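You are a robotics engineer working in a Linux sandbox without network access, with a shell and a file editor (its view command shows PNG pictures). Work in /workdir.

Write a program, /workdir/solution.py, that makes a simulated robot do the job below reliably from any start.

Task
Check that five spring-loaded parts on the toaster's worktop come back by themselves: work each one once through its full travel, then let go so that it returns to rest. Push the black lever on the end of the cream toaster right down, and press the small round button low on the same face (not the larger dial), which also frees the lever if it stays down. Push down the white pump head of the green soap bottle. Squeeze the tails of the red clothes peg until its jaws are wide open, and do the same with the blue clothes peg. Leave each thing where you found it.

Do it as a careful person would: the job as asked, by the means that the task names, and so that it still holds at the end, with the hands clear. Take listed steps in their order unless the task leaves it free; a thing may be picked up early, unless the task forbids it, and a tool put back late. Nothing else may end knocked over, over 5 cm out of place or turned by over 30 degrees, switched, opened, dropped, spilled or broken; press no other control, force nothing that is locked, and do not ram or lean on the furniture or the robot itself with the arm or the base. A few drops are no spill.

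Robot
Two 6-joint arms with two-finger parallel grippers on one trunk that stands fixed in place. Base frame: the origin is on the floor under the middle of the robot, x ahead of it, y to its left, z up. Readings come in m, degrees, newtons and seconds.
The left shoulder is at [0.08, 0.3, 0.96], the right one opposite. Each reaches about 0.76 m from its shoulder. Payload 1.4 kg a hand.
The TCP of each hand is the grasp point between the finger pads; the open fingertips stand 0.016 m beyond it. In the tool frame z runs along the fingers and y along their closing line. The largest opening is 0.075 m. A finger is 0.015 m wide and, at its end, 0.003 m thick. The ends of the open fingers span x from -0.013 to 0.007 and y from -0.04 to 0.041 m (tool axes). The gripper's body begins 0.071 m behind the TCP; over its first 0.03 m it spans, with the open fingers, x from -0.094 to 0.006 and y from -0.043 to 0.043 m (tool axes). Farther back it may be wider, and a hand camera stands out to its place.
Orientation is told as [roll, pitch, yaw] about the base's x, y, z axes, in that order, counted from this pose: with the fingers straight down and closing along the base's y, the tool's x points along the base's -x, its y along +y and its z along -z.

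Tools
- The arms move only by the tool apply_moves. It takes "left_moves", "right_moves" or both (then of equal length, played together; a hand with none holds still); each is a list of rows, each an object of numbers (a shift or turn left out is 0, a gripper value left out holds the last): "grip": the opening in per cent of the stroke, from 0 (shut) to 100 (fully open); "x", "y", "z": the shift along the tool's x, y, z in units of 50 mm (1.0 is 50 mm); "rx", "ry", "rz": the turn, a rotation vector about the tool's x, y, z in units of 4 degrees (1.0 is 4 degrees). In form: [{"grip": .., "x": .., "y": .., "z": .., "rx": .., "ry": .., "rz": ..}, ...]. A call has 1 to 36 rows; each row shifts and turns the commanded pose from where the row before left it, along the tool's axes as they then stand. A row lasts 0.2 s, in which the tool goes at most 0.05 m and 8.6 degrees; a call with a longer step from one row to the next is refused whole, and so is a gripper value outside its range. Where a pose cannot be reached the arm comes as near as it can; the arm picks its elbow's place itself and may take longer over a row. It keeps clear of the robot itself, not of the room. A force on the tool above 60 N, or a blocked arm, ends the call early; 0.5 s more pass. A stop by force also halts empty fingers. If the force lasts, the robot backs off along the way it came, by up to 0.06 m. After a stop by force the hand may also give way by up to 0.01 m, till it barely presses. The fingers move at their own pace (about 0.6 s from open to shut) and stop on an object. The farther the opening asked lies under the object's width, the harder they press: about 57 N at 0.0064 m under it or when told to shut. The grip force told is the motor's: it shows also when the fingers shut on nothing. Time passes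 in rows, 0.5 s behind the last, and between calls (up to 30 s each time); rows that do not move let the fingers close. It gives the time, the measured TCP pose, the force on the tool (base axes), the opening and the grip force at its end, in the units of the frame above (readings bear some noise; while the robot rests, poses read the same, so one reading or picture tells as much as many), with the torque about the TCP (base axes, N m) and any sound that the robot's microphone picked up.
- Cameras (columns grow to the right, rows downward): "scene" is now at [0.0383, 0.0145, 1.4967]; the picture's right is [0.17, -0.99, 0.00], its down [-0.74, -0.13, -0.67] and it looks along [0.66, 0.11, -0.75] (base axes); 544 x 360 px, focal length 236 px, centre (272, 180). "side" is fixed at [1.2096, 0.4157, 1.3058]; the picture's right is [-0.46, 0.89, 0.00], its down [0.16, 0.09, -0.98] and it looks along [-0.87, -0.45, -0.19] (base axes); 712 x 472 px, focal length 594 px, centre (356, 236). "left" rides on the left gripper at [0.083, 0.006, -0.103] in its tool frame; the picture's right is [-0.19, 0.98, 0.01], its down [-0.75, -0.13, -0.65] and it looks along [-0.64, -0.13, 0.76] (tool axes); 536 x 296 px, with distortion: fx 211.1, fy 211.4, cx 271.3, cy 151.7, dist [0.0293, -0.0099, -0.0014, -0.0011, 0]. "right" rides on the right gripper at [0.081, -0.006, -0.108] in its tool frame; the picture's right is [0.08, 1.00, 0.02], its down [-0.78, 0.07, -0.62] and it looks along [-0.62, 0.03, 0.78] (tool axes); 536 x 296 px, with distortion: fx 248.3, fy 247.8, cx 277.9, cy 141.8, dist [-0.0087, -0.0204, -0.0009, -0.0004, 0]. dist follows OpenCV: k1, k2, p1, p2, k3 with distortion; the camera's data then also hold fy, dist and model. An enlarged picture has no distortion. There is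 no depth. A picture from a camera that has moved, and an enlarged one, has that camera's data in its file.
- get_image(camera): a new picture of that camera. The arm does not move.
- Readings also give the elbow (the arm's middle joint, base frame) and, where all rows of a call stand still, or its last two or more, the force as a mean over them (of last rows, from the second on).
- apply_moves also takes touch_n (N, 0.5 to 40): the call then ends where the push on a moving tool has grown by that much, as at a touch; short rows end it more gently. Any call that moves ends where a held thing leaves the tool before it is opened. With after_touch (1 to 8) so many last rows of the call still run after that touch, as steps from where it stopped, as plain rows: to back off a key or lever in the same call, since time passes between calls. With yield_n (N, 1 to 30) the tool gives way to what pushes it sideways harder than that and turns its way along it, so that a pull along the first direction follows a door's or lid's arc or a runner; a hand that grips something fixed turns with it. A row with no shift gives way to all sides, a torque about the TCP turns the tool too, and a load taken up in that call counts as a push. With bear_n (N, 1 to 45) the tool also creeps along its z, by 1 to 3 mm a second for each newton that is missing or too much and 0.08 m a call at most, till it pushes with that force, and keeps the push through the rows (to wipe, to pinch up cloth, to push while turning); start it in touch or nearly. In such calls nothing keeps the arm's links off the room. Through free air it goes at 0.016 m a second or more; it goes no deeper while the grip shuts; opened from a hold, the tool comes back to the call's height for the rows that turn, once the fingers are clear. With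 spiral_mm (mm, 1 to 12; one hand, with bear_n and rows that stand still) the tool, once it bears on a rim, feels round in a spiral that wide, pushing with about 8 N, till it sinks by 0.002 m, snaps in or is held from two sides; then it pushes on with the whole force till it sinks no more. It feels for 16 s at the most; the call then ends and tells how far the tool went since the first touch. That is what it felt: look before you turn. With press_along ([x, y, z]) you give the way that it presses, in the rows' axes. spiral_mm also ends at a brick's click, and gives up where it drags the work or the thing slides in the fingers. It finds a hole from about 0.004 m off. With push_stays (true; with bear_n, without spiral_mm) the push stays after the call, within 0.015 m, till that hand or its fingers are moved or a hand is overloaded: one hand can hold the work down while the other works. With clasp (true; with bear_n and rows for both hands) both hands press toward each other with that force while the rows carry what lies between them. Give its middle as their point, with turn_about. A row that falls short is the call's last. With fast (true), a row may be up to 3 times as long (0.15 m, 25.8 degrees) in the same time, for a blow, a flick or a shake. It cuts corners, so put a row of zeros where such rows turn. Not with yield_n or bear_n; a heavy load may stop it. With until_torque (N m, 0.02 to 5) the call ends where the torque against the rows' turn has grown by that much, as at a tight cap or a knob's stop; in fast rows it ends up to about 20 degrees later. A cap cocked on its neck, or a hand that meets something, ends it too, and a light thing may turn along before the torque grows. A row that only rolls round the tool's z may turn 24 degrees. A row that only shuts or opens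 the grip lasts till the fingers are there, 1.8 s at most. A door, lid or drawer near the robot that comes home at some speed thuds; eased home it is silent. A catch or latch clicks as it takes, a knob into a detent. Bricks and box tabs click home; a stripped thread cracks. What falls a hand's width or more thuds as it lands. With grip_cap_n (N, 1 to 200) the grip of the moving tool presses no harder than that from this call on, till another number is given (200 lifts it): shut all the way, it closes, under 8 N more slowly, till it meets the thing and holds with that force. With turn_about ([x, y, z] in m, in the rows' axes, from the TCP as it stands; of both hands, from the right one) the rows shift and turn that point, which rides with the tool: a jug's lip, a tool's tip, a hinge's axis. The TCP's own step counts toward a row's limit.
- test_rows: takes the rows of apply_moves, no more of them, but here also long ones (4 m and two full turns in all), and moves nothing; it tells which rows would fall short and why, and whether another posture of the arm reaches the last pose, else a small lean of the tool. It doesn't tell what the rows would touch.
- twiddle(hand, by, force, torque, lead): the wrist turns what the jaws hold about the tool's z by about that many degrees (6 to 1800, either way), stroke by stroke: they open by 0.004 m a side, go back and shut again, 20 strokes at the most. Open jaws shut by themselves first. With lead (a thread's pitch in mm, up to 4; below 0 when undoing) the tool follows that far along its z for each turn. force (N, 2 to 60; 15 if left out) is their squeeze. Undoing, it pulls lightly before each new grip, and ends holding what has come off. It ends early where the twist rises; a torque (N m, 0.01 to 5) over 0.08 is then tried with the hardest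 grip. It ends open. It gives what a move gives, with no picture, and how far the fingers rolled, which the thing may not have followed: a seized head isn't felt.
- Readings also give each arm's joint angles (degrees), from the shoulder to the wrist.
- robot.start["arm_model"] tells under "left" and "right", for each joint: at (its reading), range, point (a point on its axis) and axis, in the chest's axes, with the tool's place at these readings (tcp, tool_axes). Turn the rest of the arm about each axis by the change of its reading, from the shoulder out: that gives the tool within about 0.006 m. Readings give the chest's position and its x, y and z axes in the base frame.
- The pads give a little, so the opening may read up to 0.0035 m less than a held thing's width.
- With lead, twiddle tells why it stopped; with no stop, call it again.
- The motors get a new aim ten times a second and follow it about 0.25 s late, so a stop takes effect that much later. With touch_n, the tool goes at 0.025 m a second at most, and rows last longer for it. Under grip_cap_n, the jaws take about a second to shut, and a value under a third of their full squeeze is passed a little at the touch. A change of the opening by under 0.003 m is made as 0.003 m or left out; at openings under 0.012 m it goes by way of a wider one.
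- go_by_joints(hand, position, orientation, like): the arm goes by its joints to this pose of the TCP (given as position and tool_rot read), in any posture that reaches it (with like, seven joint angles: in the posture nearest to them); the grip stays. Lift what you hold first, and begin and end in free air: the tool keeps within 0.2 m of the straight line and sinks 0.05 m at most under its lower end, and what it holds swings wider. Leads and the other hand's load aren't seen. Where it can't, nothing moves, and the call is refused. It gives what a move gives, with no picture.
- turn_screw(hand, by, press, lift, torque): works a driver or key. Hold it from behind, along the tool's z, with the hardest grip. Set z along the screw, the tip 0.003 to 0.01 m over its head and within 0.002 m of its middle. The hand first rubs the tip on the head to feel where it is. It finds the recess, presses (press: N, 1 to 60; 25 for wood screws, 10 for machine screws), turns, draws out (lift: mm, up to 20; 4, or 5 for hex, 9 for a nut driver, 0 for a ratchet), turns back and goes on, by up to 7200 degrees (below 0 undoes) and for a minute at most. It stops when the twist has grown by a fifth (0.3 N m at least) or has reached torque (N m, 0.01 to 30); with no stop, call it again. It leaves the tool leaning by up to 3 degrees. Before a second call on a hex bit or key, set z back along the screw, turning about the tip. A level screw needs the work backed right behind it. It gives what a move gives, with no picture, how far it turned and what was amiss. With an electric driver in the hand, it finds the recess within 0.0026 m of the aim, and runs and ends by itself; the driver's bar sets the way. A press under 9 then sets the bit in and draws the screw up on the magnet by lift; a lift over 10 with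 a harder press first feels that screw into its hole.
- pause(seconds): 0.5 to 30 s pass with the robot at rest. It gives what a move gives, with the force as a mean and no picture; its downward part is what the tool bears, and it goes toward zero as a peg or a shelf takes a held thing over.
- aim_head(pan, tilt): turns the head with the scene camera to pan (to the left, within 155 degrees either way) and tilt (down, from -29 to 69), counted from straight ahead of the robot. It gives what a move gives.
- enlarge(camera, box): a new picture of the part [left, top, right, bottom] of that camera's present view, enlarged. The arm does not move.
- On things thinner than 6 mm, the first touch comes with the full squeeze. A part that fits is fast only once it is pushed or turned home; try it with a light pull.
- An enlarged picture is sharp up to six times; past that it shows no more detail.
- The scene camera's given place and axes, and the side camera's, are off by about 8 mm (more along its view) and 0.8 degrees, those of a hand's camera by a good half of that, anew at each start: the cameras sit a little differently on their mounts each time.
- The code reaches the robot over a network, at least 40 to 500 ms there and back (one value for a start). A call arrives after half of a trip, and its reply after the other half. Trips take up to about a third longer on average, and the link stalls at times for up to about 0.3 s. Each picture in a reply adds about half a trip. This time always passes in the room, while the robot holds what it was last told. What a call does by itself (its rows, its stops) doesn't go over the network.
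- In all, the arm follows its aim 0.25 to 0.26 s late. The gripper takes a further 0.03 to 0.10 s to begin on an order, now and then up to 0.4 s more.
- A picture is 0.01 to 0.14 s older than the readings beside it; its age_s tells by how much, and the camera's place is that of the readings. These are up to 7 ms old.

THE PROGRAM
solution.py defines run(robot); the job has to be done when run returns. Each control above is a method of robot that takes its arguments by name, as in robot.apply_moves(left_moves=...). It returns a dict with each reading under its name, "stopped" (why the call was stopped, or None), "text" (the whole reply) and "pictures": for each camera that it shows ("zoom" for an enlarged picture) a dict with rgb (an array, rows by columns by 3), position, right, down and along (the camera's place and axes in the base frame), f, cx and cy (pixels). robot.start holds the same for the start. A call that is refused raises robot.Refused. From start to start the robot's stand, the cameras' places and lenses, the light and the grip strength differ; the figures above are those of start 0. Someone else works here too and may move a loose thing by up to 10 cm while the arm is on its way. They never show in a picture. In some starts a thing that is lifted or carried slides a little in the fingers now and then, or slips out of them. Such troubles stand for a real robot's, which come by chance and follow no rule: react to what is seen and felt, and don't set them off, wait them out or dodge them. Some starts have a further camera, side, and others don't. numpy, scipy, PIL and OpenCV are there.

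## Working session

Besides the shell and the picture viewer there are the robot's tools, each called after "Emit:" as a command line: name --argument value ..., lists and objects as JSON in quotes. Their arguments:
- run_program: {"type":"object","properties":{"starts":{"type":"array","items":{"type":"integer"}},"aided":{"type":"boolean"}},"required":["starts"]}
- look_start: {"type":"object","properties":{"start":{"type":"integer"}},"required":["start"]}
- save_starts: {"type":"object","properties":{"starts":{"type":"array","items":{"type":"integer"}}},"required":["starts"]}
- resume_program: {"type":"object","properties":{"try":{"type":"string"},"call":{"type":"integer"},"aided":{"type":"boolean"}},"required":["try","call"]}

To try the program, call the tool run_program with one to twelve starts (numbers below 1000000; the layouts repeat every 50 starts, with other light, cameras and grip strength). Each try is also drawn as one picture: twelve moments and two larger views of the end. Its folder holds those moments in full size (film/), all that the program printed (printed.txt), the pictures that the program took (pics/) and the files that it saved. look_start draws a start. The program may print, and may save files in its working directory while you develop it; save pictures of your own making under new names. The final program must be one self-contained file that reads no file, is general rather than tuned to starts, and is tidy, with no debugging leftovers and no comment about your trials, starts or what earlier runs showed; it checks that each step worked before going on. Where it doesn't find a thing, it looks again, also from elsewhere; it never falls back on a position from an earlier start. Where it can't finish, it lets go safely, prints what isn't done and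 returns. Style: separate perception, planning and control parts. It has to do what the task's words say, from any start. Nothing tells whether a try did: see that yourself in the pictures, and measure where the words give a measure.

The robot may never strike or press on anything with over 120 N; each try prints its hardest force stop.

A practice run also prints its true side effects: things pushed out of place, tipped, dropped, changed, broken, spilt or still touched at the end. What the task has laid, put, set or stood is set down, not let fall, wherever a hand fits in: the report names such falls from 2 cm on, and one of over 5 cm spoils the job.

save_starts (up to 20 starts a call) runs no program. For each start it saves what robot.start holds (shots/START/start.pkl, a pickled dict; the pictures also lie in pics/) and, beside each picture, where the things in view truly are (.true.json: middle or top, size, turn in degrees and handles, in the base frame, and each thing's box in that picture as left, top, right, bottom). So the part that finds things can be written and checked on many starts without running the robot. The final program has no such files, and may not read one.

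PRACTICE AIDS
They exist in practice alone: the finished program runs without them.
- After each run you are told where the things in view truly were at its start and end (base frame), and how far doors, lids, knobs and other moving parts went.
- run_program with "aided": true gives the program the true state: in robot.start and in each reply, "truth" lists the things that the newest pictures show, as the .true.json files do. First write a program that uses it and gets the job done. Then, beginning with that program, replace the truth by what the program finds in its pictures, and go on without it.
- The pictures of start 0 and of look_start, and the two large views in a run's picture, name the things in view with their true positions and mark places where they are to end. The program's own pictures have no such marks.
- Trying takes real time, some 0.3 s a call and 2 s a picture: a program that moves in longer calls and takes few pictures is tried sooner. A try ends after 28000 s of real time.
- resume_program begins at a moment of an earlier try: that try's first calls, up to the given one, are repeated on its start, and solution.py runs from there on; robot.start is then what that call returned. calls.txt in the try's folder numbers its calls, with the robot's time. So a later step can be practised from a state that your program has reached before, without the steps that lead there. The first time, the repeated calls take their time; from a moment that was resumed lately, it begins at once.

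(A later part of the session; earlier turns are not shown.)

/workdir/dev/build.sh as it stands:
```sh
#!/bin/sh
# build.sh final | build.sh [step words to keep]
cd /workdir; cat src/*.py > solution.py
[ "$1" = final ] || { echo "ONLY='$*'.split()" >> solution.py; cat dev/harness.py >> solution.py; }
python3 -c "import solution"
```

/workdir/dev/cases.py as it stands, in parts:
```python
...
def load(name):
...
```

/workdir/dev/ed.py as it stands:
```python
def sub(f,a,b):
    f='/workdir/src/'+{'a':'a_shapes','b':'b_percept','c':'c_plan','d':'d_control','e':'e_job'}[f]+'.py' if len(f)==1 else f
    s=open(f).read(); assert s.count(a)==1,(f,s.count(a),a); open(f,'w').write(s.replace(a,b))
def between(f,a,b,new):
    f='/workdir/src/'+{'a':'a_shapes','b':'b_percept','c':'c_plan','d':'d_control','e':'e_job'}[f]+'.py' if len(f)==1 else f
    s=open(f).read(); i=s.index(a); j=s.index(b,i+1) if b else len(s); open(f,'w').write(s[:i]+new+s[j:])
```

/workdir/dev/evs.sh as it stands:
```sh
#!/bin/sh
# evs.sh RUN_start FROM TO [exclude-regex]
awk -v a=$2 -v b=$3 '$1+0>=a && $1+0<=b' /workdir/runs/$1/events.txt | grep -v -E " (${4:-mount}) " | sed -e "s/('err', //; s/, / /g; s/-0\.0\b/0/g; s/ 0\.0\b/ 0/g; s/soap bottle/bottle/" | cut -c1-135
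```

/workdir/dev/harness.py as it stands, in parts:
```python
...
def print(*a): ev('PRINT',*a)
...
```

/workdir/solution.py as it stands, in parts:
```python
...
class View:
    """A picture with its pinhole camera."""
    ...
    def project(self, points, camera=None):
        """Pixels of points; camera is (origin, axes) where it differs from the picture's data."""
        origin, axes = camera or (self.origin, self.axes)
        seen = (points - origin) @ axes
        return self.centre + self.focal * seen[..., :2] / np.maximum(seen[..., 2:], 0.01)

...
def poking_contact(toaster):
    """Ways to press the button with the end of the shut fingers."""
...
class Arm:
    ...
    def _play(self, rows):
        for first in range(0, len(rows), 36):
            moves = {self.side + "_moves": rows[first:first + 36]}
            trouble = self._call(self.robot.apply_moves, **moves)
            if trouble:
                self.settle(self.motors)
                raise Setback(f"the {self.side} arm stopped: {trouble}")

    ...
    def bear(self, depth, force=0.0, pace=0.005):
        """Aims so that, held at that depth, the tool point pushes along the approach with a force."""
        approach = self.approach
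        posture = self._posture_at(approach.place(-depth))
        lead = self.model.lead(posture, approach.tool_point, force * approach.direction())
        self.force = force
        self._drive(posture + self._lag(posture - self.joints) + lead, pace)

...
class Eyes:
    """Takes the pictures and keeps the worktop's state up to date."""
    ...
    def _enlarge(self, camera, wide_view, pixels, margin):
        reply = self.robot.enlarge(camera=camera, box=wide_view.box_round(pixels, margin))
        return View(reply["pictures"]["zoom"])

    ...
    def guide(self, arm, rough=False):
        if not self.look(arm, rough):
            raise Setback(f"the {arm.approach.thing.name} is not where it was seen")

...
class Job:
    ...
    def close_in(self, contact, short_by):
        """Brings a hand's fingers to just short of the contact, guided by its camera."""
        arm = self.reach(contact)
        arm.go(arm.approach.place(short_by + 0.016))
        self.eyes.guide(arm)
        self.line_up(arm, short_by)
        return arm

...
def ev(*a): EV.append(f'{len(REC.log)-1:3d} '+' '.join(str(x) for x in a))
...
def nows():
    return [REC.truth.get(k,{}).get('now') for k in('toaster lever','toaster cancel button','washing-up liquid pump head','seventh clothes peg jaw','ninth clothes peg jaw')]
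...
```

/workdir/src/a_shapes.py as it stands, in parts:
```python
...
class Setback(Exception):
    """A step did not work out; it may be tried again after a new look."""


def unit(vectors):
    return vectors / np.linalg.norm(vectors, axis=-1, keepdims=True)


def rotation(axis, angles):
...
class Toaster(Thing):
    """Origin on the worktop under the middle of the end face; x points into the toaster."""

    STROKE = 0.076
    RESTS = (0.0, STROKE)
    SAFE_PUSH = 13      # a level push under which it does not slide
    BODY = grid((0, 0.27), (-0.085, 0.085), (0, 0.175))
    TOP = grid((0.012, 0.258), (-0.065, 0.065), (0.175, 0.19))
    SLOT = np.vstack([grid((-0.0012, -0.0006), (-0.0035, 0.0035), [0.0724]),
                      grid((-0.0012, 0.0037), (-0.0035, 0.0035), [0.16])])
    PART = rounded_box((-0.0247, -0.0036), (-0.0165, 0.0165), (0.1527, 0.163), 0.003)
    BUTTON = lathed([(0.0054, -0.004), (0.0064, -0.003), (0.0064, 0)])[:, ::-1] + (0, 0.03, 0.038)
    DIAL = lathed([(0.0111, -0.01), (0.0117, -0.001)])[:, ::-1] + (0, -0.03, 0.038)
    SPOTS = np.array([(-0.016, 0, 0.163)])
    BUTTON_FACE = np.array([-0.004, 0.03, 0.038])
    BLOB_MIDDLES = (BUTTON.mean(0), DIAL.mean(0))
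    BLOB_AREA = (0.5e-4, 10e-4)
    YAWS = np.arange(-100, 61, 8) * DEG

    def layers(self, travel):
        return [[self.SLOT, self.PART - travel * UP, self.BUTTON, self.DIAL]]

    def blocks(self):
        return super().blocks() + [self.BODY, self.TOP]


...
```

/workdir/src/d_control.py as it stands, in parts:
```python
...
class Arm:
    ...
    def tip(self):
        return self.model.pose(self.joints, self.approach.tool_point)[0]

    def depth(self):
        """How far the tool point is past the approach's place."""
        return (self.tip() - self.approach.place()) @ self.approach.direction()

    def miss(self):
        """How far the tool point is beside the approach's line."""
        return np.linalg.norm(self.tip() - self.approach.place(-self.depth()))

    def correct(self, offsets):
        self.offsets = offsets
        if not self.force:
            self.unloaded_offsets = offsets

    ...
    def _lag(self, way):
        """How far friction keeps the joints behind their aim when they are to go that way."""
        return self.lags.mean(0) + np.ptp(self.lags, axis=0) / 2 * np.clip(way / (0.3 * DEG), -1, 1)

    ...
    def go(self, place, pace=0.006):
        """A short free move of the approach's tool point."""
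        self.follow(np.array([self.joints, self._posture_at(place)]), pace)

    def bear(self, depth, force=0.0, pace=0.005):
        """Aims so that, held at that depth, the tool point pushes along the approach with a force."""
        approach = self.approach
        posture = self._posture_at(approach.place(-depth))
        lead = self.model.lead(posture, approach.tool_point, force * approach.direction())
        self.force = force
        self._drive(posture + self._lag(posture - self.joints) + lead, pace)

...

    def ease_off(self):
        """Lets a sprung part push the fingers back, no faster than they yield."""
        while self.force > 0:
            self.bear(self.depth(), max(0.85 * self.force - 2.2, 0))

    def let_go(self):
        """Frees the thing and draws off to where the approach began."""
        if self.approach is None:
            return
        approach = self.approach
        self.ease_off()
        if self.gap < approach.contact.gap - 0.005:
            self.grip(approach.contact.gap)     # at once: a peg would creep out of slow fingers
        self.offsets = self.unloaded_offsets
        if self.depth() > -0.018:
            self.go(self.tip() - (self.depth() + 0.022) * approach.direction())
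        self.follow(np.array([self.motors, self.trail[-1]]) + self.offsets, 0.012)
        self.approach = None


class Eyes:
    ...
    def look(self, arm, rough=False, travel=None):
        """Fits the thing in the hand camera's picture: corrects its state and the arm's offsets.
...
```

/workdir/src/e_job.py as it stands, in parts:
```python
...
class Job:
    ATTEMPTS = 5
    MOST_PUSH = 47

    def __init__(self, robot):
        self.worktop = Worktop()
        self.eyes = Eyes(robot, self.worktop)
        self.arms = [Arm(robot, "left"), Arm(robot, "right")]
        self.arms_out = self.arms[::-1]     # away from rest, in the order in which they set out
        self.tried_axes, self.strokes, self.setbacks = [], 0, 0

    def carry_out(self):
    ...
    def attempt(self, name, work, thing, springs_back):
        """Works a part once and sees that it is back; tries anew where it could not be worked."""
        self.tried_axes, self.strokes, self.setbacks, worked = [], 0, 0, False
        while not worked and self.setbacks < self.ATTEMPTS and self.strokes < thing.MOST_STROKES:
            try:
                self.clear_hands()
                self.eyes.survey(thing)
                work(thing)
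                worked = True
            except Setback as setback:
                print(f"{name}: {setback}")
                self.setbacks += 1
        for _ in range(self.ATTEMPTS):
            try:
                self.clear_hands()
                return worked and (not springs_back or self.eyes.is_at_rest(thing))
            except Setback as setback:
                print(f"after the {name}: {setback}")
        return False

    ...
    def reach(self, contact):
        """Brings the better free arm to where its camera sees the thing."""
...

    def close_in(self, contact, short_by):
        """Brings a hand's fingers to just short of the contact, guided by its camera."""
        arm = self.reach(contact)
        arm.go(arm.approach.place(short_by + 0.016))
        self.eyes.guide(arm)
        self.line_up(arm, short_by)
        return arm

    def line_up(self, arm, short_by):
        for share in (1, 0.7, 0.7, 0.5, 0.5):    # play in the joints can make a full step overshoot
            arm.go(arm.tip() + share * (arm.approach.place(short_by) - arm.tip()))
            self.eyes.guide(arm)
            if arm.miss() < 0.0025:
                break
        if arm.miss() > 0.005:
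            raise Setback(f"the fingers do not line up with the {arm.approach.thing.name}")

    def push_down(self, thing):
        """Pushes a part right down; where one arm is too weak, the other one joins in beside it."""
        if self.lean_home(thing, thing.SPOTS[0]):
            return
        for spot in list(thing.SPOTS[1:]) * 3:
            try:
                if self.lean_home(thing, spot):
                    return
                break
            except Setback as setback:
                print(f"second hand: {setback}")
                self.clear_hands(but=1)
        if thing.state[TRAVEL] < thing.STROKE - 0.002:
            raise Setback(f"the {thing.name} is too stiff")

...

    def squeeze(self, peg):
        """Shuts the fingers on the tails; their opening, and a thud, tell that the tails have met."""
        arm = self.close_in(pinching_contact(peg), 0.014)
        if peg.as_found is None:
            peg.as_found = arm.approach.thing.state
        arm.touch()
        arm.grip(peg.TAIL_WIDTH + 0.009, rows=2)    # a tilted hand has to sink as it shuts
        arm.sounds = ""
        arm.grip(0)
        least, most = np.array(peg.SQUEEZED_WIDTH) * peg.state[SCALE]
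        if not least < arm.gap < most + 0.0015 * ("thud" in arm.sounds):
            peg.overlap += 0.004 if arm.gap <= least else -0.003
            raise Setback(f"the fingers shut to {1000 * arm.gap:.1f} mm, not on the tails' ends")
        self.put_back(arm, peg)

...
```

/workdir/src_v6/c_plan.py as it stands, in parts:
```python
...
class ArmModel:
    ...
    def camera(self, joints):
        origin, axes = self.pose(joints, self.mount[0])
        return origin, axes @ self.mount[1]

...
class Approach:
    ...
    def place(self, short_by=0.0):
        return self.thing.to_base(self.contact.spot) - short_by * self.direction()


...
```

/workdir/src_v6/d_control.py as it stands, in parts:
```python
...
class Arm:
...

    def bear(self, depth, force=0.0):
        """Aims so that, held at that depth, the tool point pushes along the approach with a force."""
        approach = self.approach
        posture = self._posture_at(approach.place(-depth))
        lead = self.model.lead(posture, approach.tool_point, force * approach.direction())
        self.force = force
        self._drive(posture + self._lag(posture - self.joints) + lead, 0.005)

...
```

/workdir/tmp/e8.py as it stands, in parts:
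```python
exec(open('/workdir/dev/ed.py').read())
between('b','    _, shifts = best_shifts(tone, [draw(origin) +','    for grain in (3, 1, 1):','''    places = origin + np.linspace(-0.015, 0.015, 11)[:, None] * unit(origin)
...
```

Emit:
run_program --starts '[3]' --aided true

```text
start 3: the program ran to its end; ended at 47 s after 34 calls; force stops 0; side effects: none; picture: runs/031_start3/film.png
truly, at the start (base frame, m): toaster lever middle [0.611, -0.262, 1.041], slid to -0.0 (shut 0.0, open 0.076); washing-up liquid pump head middle [0.533, 0.039, 1.079], slid to -0.0 (shut 0.0, open 0.016); seventh clothes peg jaw middle [0.447, 0.02, 0.92], turned to -0.0 degrees (shut 0.0, open 16.0); ninth clothes peg jaw middle [0.431, -0.15, 0.92], turned to -0.0 degrees (shut 0.0, open 16.0); toaster browning dial middle [0.517, -0.198, 0.953], turned to 100.0 degrees (shut 0.0, open 250.0); clothes peg middle [0.436, -0.143, 0.92], turned 60.0 degrees; clothes peg middle [0.455, 0.017, 0.92], turned -11.0 degrees; toaster middle [0.631, -0.286, 1.01], turned -140.0 degrees; washing-up liquid pump middle [0.549, 0.048, 0.982], turned -61.0 degrees; saucepan middle [0.758, 0.255, 0.964], turned -158.0 degrees; hood isolator switch middle [0.64, -0.512, 1.211], turned to 0.0 degrees (shut 0.0, open 50.0); fridge isolator switch middle [0.671, -0.486, 1.211], turned to 0.0 degrees (shut 0.0, open 50.0)
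truly, at the end (base frame, m): toaster lever middle [0.611, -0.262, 1.041], slid to -0.0 (shut 0.0, open 0.076); toaster cancel button middle [0.566, -0.162, 0.953], slid to -0.0 (shut 0.0, open 0.002); washing-up liquid pump head middle [0.533, 0.039, 1.079], slid to -0.0 (shut 0.0, open 0.016); seventh clothes peg jaw middle [0.447, 0.02, 0.92], turned to -0.0 degrees (shut 0.0, open 16.0); ninth clothes peg jaw middle [0.431, -0.15, 0.92], turned to -0.0 degrees (shut 0.0, open 16.0); toaster browning dial middle [0.517, -0.198, 0.953], turned to 100.0 degrees (shut 0.0, open 250.0); clothes peg middle [0.436, -0.143, 0.92], turned 60.0 degrees; toaster middle [0.631, -0.286, 1.01], turned -140.0 degrees; hood isolator switch middle [0.64, -0.512, 1.211], turned to 0.0 degrees (shut 0.0, open 50.0); washing-up liquid pump middle [0.549, 0.048, 0.982], turned -61.0 degrees; fridge isolator switch middle [0.671, -0.486, 1.211], turned to 0.0 degrees (shut 0.0, open 50.0); clothes peg middle [0.455, 0.017, 0.92], turned -11.0 degrees; oven isolator switch middle [0.701, -0.46, 1.211], turned to 0.0 degrees (shut 0.0, open 50.0); dishwasher isolator switch middle [0.732, -0.434, 1.211], turned to 0.0 degrees (shut 0.0, open 50.0)
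truly, parts that move: toaster lever slides from 0 (shut) to 76 (open) mm: -0 at the start, -0 to -0 on the way, -0 at the end; washing-up liquid pump head slides from 0 (shut) to 16 (open) mm: -0 at the start, -0 to -0 on the way, -0 at the end; seventh clothes peg jaw turns from 0 (shut) to 16 (open) degrees: -0 at the start, -0 to -0 on the way, -0 at the end; ninth clothes peg jaw turns from 0 (shut) to 16 (open) degrees: -0 at the start, -0 to -0 on the way, -0 at the end; toaster browning dial turns from 0 (shut) to 250 (open) degrees: 100 at the start, 100 to 100 on the way, 100 at the end; hood isolator switch turns from 0 (shut) to 50 (open) degrees: 0 at the start, 0 to 0 on the way, 0 at the end; fridge isolator switch turns from 0 (shut) to 50 (open) degrees: 0 at the start, 0 to 0 on the way, 0 at the end; oven isolator switch turns from 0 (shut) to 50 (open) degrees: 0 at the start, 0 to 0 on the way, 0 at the end
```

```bash
cd /workdir && sh dev/evs.sh 031_start3 14 40 "mount|head"; grep TAP runs/031_start3/events.txt | cut -c1-500
```

```text
 15 plan toaster 8.4 [-20 70 -75] tipover -65 askew -25
 15 plan toaster 0.8 [-20 70 -60] tipover -54 askew -30
 16 grip right 0 43.6 rel None [0 0 0 0 0] None
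 18 look toaster [1.0] [-1.8 -1.3 -4.6 -0.2 0 0]) off [0.2 0.5 0.4 0 -0.6 -0.4] rel [-63.6 -40.3 7.7] trav 0
 19 go right miss [0.5 -1.4 0.5] rel [-34.5 -0.5 0.5]
 20 look toaster [0.97] [-2.1 -0.3 -4.3 -0.3 0 0]) off [0.1 0.5 0.4 -0.3 -0.3 -0.6] rel [-32.9 -1.2 1.3] trav 0
 21 go right miss [-0.2 -1.1 0.3] rel [-19.3 -0.9 0.3]
 22 look toaster [0.92] [-1.8 0 -3.9 -0.4 0 0]) off [0.2 0.5 0.4 -0.5 -0.2 -0.7] rel [-19.2 -1.1 0.6] trav 0
 23 HEARD/STOP click None
 23 bear 9.0 rel [5.1 -9.7 2.7] F [-9.3 6.9 0.9] [0 0.0004 0 0 0] [0 0 0 0]
 23 TAP click [0 0.0004 0 0 0] {'right_moves': [{'x': 0.21577478098887756 'y': -0.4033289952074263 'z': 0.328776851356868 'rx': 0.66594
 24 look toaster [0.92] [-0.2 -0.4 -3.7 -0.7 0 0]) off [0.2 0.5 0.4 -0.8 -0.4 -0.9] rel [2.8 -9.2 3.3] trav 0
 25 bear 5.4 rel [2.5 -8.6 3.4] F [-11.5 2.8 1.4] [0 0.0004 0 0 0] [0 0 0 0]
 26 bear 2.4 rel [1.2 -7.9 3.5] F [-10.1 0.9 2.3] [0 0.0001 0 0 0] [0 0 0 0]
 27 bear 0 rel [0.3 -7.3 3.4] F [-6.1 0.8 4.0] [0 0 0 0 0] [0 0 0 0]
 28 go right miss [0.3 -0.9 -0.2] rel [-21.1 -9.1 2.4]
 34 rest toaster True [0.96 0.58]
 34 PRINT All five parts came back.
 34 END t 45.4 cpu 7 moved [('toas' 0 0) ('soap' 0 0) ('red ' 0 0) ('blue' 0 0)]
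 23 TAP click [-0.0, 0.0004, -0.0, -0.0, -0.0] {'right_moves': [{'x': 0.21577478098887756, 'y': -0.4033289952074263, 'z': 0.328776851356868, 'rx': 0.6659479357607492, 'ry': 0.5297225445732037, 'rz': 0.10332321203175353}, {'x': 0.22616027881499676, 'y': -0.3943982613579637, 'z': 0.3326165328237535, 'rx': 0.6576866671583491, 'ry': 0.5487217669948439, 'rz': 0.09142532608152887}, {}]}
```

```bash
cd /workdir && sh dev/build.sh button && cat > dev/x2.py <<'EOF'

def press_button(self, toaster):
    arm = self.close_in(poking_contact(toaster), 0.020)
    arm.sounds=''
    arm.bear(0.020, 0, pace=0.049)
    ev('TAP', arm.sounds, nows(), len(REC.log[-1][1]['right_moves']))
    self.eyes.guide(arm)
Job.press_button=press_button
EOF
cat dev/x2.py >> solution.py
```

```text
(no output)
```

Emit:
run_program --starts '[3]' --aided true

```text
start 3: the program ran to its end; ended at 45 s after 31 calls; force stops 0; side effects: none; picture: runs/032_start3/film.png
truly, at the start (base frame, m): toaster lever middle [0.611, -0.262, 1.041], slid to -0.0 (shut 0.0, open 0.076); washing-up liquid pump head middle [0.533, 0.039, 1.079], slid to -0.0 (shut 0.0, open 0.016); seventh clothes peg jaw middle [0.447, 0.02, 0.92], turned to -0.0 degrees (shut 0.0, open 16.0); ninth clothes peg jaw middle [0.431, -0.15, 0.92], turned to -0.0 degrees (shut 0.0, open 16.0); toaster browning dial middle [0.517, -0.198, 0.953], turned to 100.0 degrees (shut 0.0, open 250.0); clothes peg middle [0.436, -0.143, 0.92], turned 60.0 degrees; clothes peg middle [0.455, 0.017, 0.92], turned -11.0 degrees; toaster middle [0.631, -0.286, 1.01], turned -140.0 degrees; washing-up liquid pump middle [0.549, 0.048, 0.982], turned -61.0 degrees; saucepan middle [0.758, 0.255, 0.964], turned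 -158.0 degrees; hood isolator switch middle [0.64, -0.512, 1.211], turned to 0.0 degrees (shut 0.0, open 50.0); fridge isolator switch middle [0.671, -0.486, 1.211], turned to 0.0 degrees (shut 0.0, open 50.0)
truly, at the end (base frame, m): toaster lever middle [0.612, -0.263, 1.041], slid to -0.0 (shut 0.0, open 0.076); toaster cancel button middle [0.568, -0.163, 0.953], slid to -0.0 (shut 0.0, open 0.002); washing-up liquid pump head middle [0.533, 0.039, 1.079], slid to -0.0 (shut 0.0, open 0.016); seventh clothes peg jaw middle [0.447, 0.02, 0.92], turned to -0.0 degrees (shut 0.0, open 16.0); ninth clothes peg jaw middle [0.431, -0.15, 0.92], turned to -0.0 degrees (shut 0.0, open 16.0); toaster browning dial middle [0.519, -0.198, 0.953], turned to 100.0 degrees (shut 0.0, open 250.0); clothes peg middle [0.436, -0.143, 0.92], turned 60.0 degrees; toaster middle [0.632, -0.287, 1.01], turned -140.0 degrees; hood isolator switch middle [0.64, -0.512, 1.211], turned to 0.0 degrees (shut 0.0, open 50.0); washing-up liquid pump middle [0.549, 0.048, 0.982], turned -61.0 degrees; fridge isolator switch middle [0.671, -0.486, 1.211], turned to 0.0 degrees (shut 0.0, open 50.0); clothes peg middle [0.455, 0.017, 0.92], turned -11.0 degrees; oven isolator switch middle [0.701, -0.46, 1.211], turned to 0.0 degrees (shut 0.0, open 50.0); dishwasher isolator switch middle [0.732, -0.434, 1.211], turned to 0.0 degrees (shut 0.0, open 50.0)
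truly, parts that move: toaster lever slides from 0 (shut) to 76 (open) mm: -0 at the start, -0 to -0 on the way, -0 at the end; washing-up liquid pump head slides from 0 (shut) to 16 (open) mm: -0 at the start, -0 to -0 on the way, -0 at the end; seventh clothes peg jaw turns from 0 (shut) to 16 (open) degrees: -0 at the start, -0 to -0 on the way, -0 at the end; ninth clothes peg jaw turns from 0 (shut) to 16 (open) degrees: -0 at the start, -0 to -0 on the way, -0 at the end; toaster browning dial turns from 0 (shut) to 250 (open) degrees: 100 at the start, 100 to 100 on the way, 100 at the end; hood isolator switch turns from 0 (shut) to 50 (open) degrees: 0 at the start, 0 to 0 on the way, 0 at the end; fridge isolator switch turns from 0 (shut) to 50 (open) degrees: 0 at the start, 0 to 0 on the way, 0 at the end; oven isolator switch turns from 0 (shut) to 50 (open) degrees: 0 at the start, 0 to 0 on the way, 0 at the end
```

```bash
cd /workdir && sh dev/evs.sh 032_start3 21 40 "mount|head"
```

```text
 21 go right miss [0.3 -0.9 -0.2] rel [-19.1 -0.4 -0.2]
 22 look toaster [0.92] [-1.9 0 -3.8 -0.5 0 0]) off [0.2 0.5 0.4 -0.5 -0.1 -0.8] rel [-19.0 -0.3 0.6] trav 0
 23 HEARD/STOP click None
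 23 bear 0 rel [5.5 11.3 -4.6] F [-6.0 1.9 -0.3] [0 0 0 0 0] [1 -1 0 0]
 23 TAP click [0 0 0 0 0] 2
 24 look toaster [0.91] [0.2 0.9 -3.1 -0.8 0 0]) off [0.3 0.5 0.4 -1.0 -0.2 -1.2] rel [2.5 10.2 -3.9] trav 0
 25 go right miss [0.8 -0.7 -0.7] rel [-21.0 10.3 -4.6]
 31 rest toaster True [0.97 0.59]
 31 PRINT All five parts came back.
 31 END t 42.4 cpu 8 moved [('toas' 1 0) ('soap' 0 0) ('red ' 0 0) ('blue' 0 0)]
```

```bash
cd /workdir && python3 - <<'EOF'
import pickle
log=pickle.load(open('runs/032_start3/log.pkl','rb'))
seen=set()
for i,(n,k,r) in enumerate(log):
    new=[t['name'] for t in r.get('truth',[]) if 'now' in t and t['name'] not in seen]
    seen|=set(new)
    if new: print(i,n,list(r['pictures']),new)
print(log[23][2]['text'][:900])
EOF
```

```text
0 start ['scene', 'right', 'left', 'side'] ['toaster lever', 'washing-up liquid pump head', 'seventh clothes peg jaw', 'ninth clothes peg jaw', 'toaster browning dial', 'hood isolator switch', 'fridge isolator switch']
5 apply_moves [] ['oven isolator switch', 'dishwasher isolator switch']
8 enlarge ['zoom'] ['toaster cancel button']
17 apply_moves [] ['kettle switch']
time_s: 31.7
left_position: [0.3497, 0.3393, 1.0801]
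left_tool_rot: [-0.1, -35.2, 8.2]
left_ft_force: [-0.8, 0.2, -2.0]
left_wrist_torque: [0.01, -0.02, 0.0]
left_finger_gap: 0.0749
left_finger_force: 0.1
left_joint angles: [-7.7, -14.7, 0.0, 98.4, 61.1, 90.2, 0.4]
left_elbow: [0.0129, 0.2941, 1.2151]
right_position: [0.563, -0.1503, 0.9578]
right_tool_rot: [-66.1, -29.9, 60.8]
right_ft_force: [-6.0, 1.9, -0.3]
right_wrist_torque: [0.02, -0.01, -0.04]
right_finger_gap: 0.0
right_finger_force: 43.7
right_joint angles: [31.4, 29.1, 0.0, 102.1, -11.8, 134.2, -36.4]
right_elbow: [0.1858, -0.223, 1.1909]
right joints allow a turn about the tool's z of: [160.0, -80.0]
chest position: [0.0002, 0.0, 0.9601]
chest axes: [[1.0, 0.0, 0.0], [0.0, 1.0, -0.0001], [0.0, 0.0001, 1.0]]
head pan, tilt: [0.0, 47.1]
heard: click
```

```bash
cd /workdir && sh dev/build.sh button && cat > dev/x2.py <<'EOF'

_cm=Eyes.check_mount
def cm(s,a):
    if not a.mount_checked and a.side=='right':
        v=View(s.robot.start['pictures']['scene']); s._enlarge('scene',v,v.project(np.array([[0.566,-0.162,0.953]])),20)
    _cm(s,a)
Eyes.check_mount=cm
def press_button(self, toaster):
    arm = self.close_in(poking_contact(toaster), 0.020)
    arm.sounds=''
    arm.bear(0.012, 5, pace=0.049)
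    ev('TAP', arm.sounds, nows(), len(REC.log[-1][1]['right_moves']))
    self.eyes.guide(arm)
Job.press_button=press_button
EOF
cat dev/x2.py >> solution.py
```

```text
(no output)
```

Emit:
run_program --starts '[3]' --aided true

```text
start 3: the program ran to its end; ended at 47 s after 34 calls; force stops 0; side effects: none; picture: runs/033_start3/film.png
truly, at the start (base frame, m): toaster lever middle [0.611, -0.262, 1.041], slid to -0.0 (shut 0.0, open 0.076); washing-up liquid pump head middle [0.533, 0.039, 1.079], slid to -0.0 (shut 0.0, open 0.016); seventh clothes peg jaw middle [0.447, 0.02, 0.92], turned to -0.0 degrees (shut 0.0, open 16.0); ninth clothes peg jaw middle [0.431, -0.15, 0.92], turned to -0.0 degrees (shut 0.0, open 16.0); toaster browning dial middle [0.517, -0.198, 0.953], turned to 100.0 degrees (shut 0.0, open 250.0); clothes peg middle [0.436, -0.143, 0.92], turned 60.0 degrees; clothes peg middle [0.455, 0.017, 0.92], turned -11.0 degrees; toaster middle [0.631, -0.286, 1.01], turned -140.0 degrees; washing-up liquid pump middle [0.549, 0.048, 0.982], turned -61.0 degrees; saucepan middle [0.758, 0.255, 0.964], turned -158.0 degrees; hood isolator switch middle [0.64, -0.512, 1.211], turned to 0.0 degrees (shut 0.0, open 50.0); fridge isolator switch middle [0.671, -0.486, 1.211], turned to 0.0 degrees (shut 0.0, open 50.0)
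truly, at the end (base frame, m): toaster lever middle [0.612, -0.262, 1.041], slid to -0.0 (shut 0.0, open 0.076); toaster cancel button middle [0.567, -0.162, 0.953], slid to -0.0 (shut 0.0, open 0.002); washing-up liquid pump head middle [0.533, 0.039, 1.079], slid to -0.0 (shut 0.0, open 0.016); seventh clothes peg jaw middle [0.447, 0.02, 0.92], turned to -0.0 degrees (shut 0.0, open 16.0); ninth clothes peg jaw middle [0.431, -0.15, 0.92], turned to -0.0 degrees (shut 0.0, open 16.0); toaster browning dial middle [0.519, -0.197, 0.953], turned to 100.0 degrees (shut 0.0, open 250.0); clothes peg middle [0.436, -0.143, 0.92], turned 60.0 degrees; toaster middle [0.632, -0.286, 1.01], turned -140.0 degrees; hood isolator switch middle [0.64, -0.512, 1.211], turned to 0.0 degrees (shut 0.0, open 50.0); washing-up liquid pump middle [0.549, 0.048, 0.982], turned -61.0 degrees; fridge isolator switch middle [0.671, -0.486, 1.211], turned to 0.0 degrees (shut 0.0, open 50.0); clothes peg middle [0.455, 0.017, 0.92], turned -11.0 degrees; oven isolator switch middle [0.701, -0.46, 1.211], turned to 0.0 degrees (shut 0.0, open 50.0); dishwasher isolator switch middle [0.732, -0.434, 1.211], turned to 0.0 degrees (shut 0.0, open 50.0)
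truly, parts that move: toaster lever slides from 0 (shut) to 76 (open) mm: -0 at the start, -0 to -0 on the way, -0 at the end; washing-up liquid pump head slides from 0 (shut) to 16 (open) mm: -0 at the start, -0 to -0 on the way, -0 at the end; seventh clothes peg jaw turns from 0 (shut) to 16 (open) degrees: -0 at the start, -0 to -0 on the way, -0 at the end; ninth clothes peg jaw turns from 0 (shut) to 16 (open) degrees: -0 at the start, -0 to -0 on the way, -0 at the end; toaster browning dial turns from 0 (shut) to 250 (open) degrees: 100 at the start, 100 to 100 on the way, 100 at the end; hood isolator switch turns from 0 (shut) to 50 (open) degrees: 0 at the start, 0 to 0 on the way, 0 at the end; fridge isolator switch turns from 0 (shut) to 50 (open) degrees: 0 at the start, 0 to 0 on the way, 0 at the end; oven isolator switch turns from 0 (shut) to 50 (open) degrees: 0 at the start, 0 to 0 on the way, 0 at the end
```

```bash
cd /workdir && sh dev/evs.sh 033_start3 21 40 "mount|head"
```

```text
 21 look toaster [0.97] [-2.2 -0.4 -4.2 -0.4 0 0]) off [0.1 0.5 0.3 -0.3 -0.2 -0.6] rel [-33.6 -0.9 0.8] trav 0
 22 go right miss [0.3 -0.2 -0.8] rel [-19.7 0.1 -0.8]
 23 look toaster [0.92] [-2.2 0.3 -3.7 -0.5 0 0]) off [0.1 0.5 0.4 -0.5 -0.1 -0.7] rel [-18.8 -0.3 -0.9] trav 0
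 24 HEARD/STOP click None
 24 bear 5.0 rel [4.5 -4.9 1.5] F [-12.0 5.3 1.3] [0 0.0005 0 0 0] [1 0 0 0]
 24 TAP click [0 0.0005 0 0 0] 3
 25 look toaster [0.92] [0.4 0.2 -3.6 -0.9 0 0]) off [0.3 0.4 0.4 -0.7 -0.3 -1.0] rel [0.7 -6.5 2.0] trav 0
 26 bear 2.0 rel [-1.1 -3.1 5.3] F [-11.0 -3.1 1.1] [0 0 0 0 0] [1 0 0 0]
 27 bear 0 rel [-3.9 1.2 3.3] F [-1.6 0.5 2.1] [0 0 0 0 0] [1 0 0 0]
 28 go right miss [-0.7 -1.2 -3.7] rel [-21.5 -1.2 -1.0]
 34 rest toaster True [0.97 0.58]
 34 PRINT All five parts came back.
 34 END t 45.0 cpu 7 moved [('toas' 1 0) ('soap' 0 0) ('red ' 0 0) ('blue' 0 0)]
```

```bash
cd /workdir && python3 - <<'EOF'
import pickle
log=pickle.load(open('runs/033_start3/log.pkl','rb'))
seen=set()
for i,(n,k,r) in enumerate(log):
    new=[t['name'] for t in r.get('truth',[]) if 'now' in t and t['name'] not in seen]
    seen|=set(new)
    if new or i<7: print(i,n,k.get('camera') or k.get('hand') or list(k),list(r['pictures']),new)
EOF
ls runs/033_start3; grep -l "cancel button slides" -r runs/*/ 2>/dev/null | head
```

```text
0 start [] ['scene', 'right', 'left', 'side'] ['toaster lever', 'washing-up liquid pump head', 'seventh clothes peg jaw', 'ninth clothes peg jaw', 'toaster browning dial', 'hood isolator switch', 'fridge isolator switch']
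1 apply_moves ['left_moves'] [] []
2 go_by_joints left [] []
3 apply_moves ['left_moves'] [] []
4 enlarge left ['zoom'] []
5 apply_moves ['right_moves'] [] ['oven isolator switch', 'dishwasher isolator switch']
6 go_by_joints right [] []
7 enlarge scene ['zoom'] ['toaster cancel button']
18 apply_moves ['right_moves'] [] ['kettle switch']
calls.txt
events.txt
film
film.png
fits.pkl
log.pkl
pics
printed.txt
solution.py
```

```bash
cd /workdir && sh dev/build.sh button && cat > dev/x2.py <<'EOF'

_co=Job.carry_out
def co(s):
    a=s.arms[1]; a._play([{'y':-0.8,'x':0.5}]*3+[{}])
    v=View(a.robot.start['pictures']['scene']); s.eyes._enlarge('scene',v,v.project(np.array([[0.566,-0.162,0.953]])),20)
    a._play([{'y':0.8,'x':-0.5}]*3+[{}])
    return _co(s)
Job.carry_out=co
def press_button(self, toaster):
    arm = self.close_in(poking_contact(toaster), 0.020)
    arm.sounds=''
    arm.bear(0.017, 4, pace=0.049)
    ev('TAP', arm.sounds, nows(), [[round(v,2) for v in r.values()] for r in REC.log[-1][1]['right_moves']])
    self.eyes.guide(arm)
Job.press_button=press_button
EOF
cat dev/x2.py >> solution.py
```

```text
(no output)
```

Emit:
run_program --starts '[3]' --aided true

```text
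start 3: the program ran to its end; ended at 49 s after 36 calls; force stops 0; side effects: none; picture: runs/034_start3/film.png
truly, at the start (base frame, m): toaster lever middle [0.611, -0.262, 1.041], slid to -0.0 (shut 0.0, open 0.076); washing-up liquid pump head middle [0.533, 0.039, 1.079], slid to -0.0 (shut 0.0, open 0.016); seventh clothes peg jaw middle [0.447, 0.02, 0.92], turned to -0.0 degrees (shut 0.0, open 16.0); ninth clothes peg jaw middle [0.431, -0.15, 0.92], turned to -0.0 degrees (shut 0.0, open 16.0); toaster browning dial middle [0.517, -0.198, 0.953], turned to 100.0 degrees (shut 0.0, open 250.0); clothes peg middle [0.436, -0.143, 0.92], turned 60.0 degrees; clothes peg middle [0.455, 0.017, 0.92], turned -11.0 degrees; toaster middle [0.631, -0.286, 1.01], turned -140.0 degrees; washing-up liquid pump middle [0.549, 0.048, 0.982], turned -61.0 degrees; saucepan middle [0.758, 0.255, 0.964], turned -158.0 degrees; hood isolator switch middle [0.64, -0.512, 1.211], turned to 0.0 degrees (shut 0.0, open 50.0); fridge isolator switch middle [0.671, -0.486, 1.211], turned to 0.0 degrees (shut 0.0, open 50.0)
truly, at the end (base frame, m): toaster lever middle [0.611, -0.262, 1.041], slid to -0.0 (shut 0.0, open 0.076); toaster cancel button middle [0.566, -0.162, 0.953], slid to -0.0 (shut 0.0, open 0.002); washing-up liquid pump head middle [0.533, 0.039, 1.079], slid to -0.0 (shut 0.0, open 0.016); seventh clothes peg jaw middle [0.447, 0.02, 0.92], turned to -0.0 degrees (shut 0.0, open 16.0); ninth clothes peg jaw middle [0.431, -0.15, 0.92], turned to -0.0 degrees (shut 0.0, open 16.0); toaster browning dial middle [0.518, -0.198, 0.953], turned to 100.0 degrees (shut 0.0, open 250.0); clothes peg middle [0.436, -0.143, 0.92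], turned 60.0 degrees; toaster middle [0.631, -0.286, 1.01], turned -140.0 degrees; hood isolator switch middle [0.64, -0.512, 1.211], turned to 0.0 degrees (shut 0.0, open 50.0); washing-up liquid pump middle [0.549, 0.048, 0.982], turned -61.0 degrees; fridge isolator switch middle [0.671, -0.486, 1.211], turned to 0.0 degrees (shut 0.0, open 50.0); clothes peg middle [0.455, 0.017, 0.92], turned -11.0 degrees; oven isolator switch middle [0.701, -0.46, 1.211], turned to 0.0 degrees (shut 0.0, open 50.0); dishwasher isolator switch middle [0.732, -0.434, 1.211], turned to 0.0 degrees (shut 0.0, open 50.0)
truly, parts that move: toaster lever slides from 0 (shut) to 76 (open) mm: -0 at the start, -0 to -0 on the way, -0 at the end; washing-up liquid pump head slides from 0 (shut) to 16 (open) mm: -0 at the start, -0 to -0 on the way, -0 at the end; seventh clothes peg jaw turns from 0 (shut) to 16 (open) degrees: -0 at the start, -0 to -0 on the way, -0 at the end; ninth clothes peg jaw turns from 0 (shut) to 16 (open) degrees: -0 at the start, -0 to -0 on the way, -0 at the end; toaster browning dial turns from 0 (shut) to 250 (open) degrees: 100 at the start, 100 to 100 on the way, 100 at the end; hood isolator switch turns from 0 (shut) to 50 (open) degrees: 0 at the start, 0 to 0 on the way, 0 at the end; fridge isolator switch turns from 0 (shut) to 50 (open) degrees: 0 at the start, 0 to 0 on the way, 0 at the end; toaster cancel button slides from 0 (shut) to 2 (open) mm: -0 at the start, -0 to -0 on the way, -0 at the end
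```

```bash
cd /workdir && sh dev/evs.sh 034_start3 23 40 "mount|head"
```

```text
 23 look toaster [0.97] [-2.2 -0.1 -4.2 -0.3 0 0]) off [0.1 0.5 0.4 -0.3 -0.2 -0.6] rel [-33.8 -0.1 3.4] trav 0
 24 go right miss [0.6 -0.4 -0.8] rel [-19.3 0.2 -0.8]
 25 look toaster [0.92] [-2.1 0.3 -4.0 -0.4 0 0]) off [0.1 0.5 0.4 -0.5 -0.1 -0.7] rel [-19.0 0 -0.6] trav 0
 26 HEARD/STOP click None
 26 bear 4.0 rel [5.2 9.7 -4.8] F [-7.7 4.3 0.3] [0 0 0 0 0] [0 0 0 0]
 26 TAP click [0 0 0 0 0] [[0.14 -0.34 0.37 0.31 0.2 0.11] [0.15 -0.35 0.36 0.33 0.19 0.09] []]
 27 look toaster [0.92] [-0.7 -0.5 -3.5 -0.6 0 0]) off [0.2 0.5 0.4 -0.8 -0.2 -1.0] rel [2.9 10.4 -4.2] trav 0
 28 bear 1.2 rel [0 9.5 -3.2] F [6.3 3.9 -1.0] [0 0 0 0 0] [0 0 0 0]
 29 bear 0 rel [-4.3 5.0 -4.7] F [2.7 2.1 -1.5] [0 0 0 0 0] [0 0 0 0]
 30 go right miss [1.0 0.8 -0.2] rel [-22.0 5.0 -5.9]
 36 rest toaster True [0.96 0.59]
 36 PRINT All five parts came back.
 36 END t 47.8 cpu 7 moved [('toas' 0 0) ('soap' 0 0) ('red ' 0 0) ('blue' 0 0)]
```

```bash
cd /workdir && cat > tmp/e.py <<'EOF'
exec(open('dev/ed.py').read())
sub('d','''    def bear(self, depth, force=0.0, pace=0.005):''','''    def bear(self, depth, force=0.0):''')
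sub('d','''self._lag(posture - self.joints) + lead, pace)''','''self._lag(posture - self.joints) + lead, 0.005)''')
sub('d','''    def ease_off(self):
        """Lets a sprung part push the fingers back, no faster than they yield."""
        while self.force > 0:
            self.bear(self.depth(), max(0.85 * self.force - 2.2, 0))

    def let_go(self):
        """Frees the thing and draws off to where the approach began."""
        if self.approach is None:
            return
        approach = self.approach
        self.ease_off()
''','''    def let_go(self):
        """Lets a sprung part push the fingers back, no faster than they yield, and draws off."""
        if self.approach is None:
            return
        approach = self.approach
        while self.force > 0:
            self.bear(self.depth(), max(0.85 * self.force - 2.2, 0))
''')
between('e','''    def close_in''','''    def push_down''','''    def close_in(self, contact, short_by):
        """Brings a hand's fingers to just short of the contact, guided by its camera."""
        arm = self.reach(contact)
        approach = arm.approach
        arm.go(approach.place(short_by + 0.016))
        self.eyes.guide(arm)
        for share in (1, 0.7, 0.7, 0.5, 0.5):    # play in the joints can make a full step overshoot
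            arm.go(arm.tip() + share * (approach.place(short_by) - arm.tip()))
            self.eyes.guide(arm)
            if arm.miss() < 0.0025:
                break
        if arm.miss() > 0.005:
            raise Setback(f"the fingers do not line up with the {contact.thing.name}")
        return arm

''')
sub('a','''    SAFE_PUSH = 13      # a level push under which it does not slide
''','')
sub('a','''    """A step did not work out; it may be tried again after a new look."""

''','''    """A step did not work out; it may be tried again after a new look."""


class DeadEnd(Setback):
    """A step went as far as it can; another try would go no farther."""

''')
sub('e','''                self.setbacks += 1
''','''                self.setbacks += self.ATTEMPTS if isinstance(setback, DeadEnd) else 1
''')
between('e','''    def press_button''','''    def squeeze''','''    def press_button(self, toaster):
        """Presses the button, which clicks early in its travel: at about half of the full force."""
        arm = self.close_in(poking_contact(toaster), 0.006)
        self.strokes += 1
        arm.sounds, enough = "", np.inf
        arm.bear(0.001)
        while arm.force < min(enough + 3, self.MOST_POKE) and not arm.pushes_it_away():
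            arm.bear(arm.depth() + 0.001, arm.force + 1.5)
            if arm.miss() > 0.007:
                raise Setback("the fingers slipped off the button")
            if "click" in arm.sounds:
                enough = min(enough, 1.75 * arm.force)
        if "click" not in arm.sounds:
            raise Setback("the button did not click")
        if arm.force < enough:
            raise DeadEnd("it clicked, but is too stiff to go home before the toaster slides")

''')
sub('e','''    MOST_PUSH = 47
''','''    MOST_PUSH, MOST_POKE = 47, 22
''')
sub('d','''    def correct(self''','''    def pushes_it_away(self):
        """Whether the tool has gone on farther than a short stroke and the arm's give explain."""
        return self.depth() > 0.006 + 0.6 * self.MOST_GIVE * self.force

    def correct(self''')
EOF
python3 tmp/e.py && sh dev/build.sh
```

```text
(no output)
```

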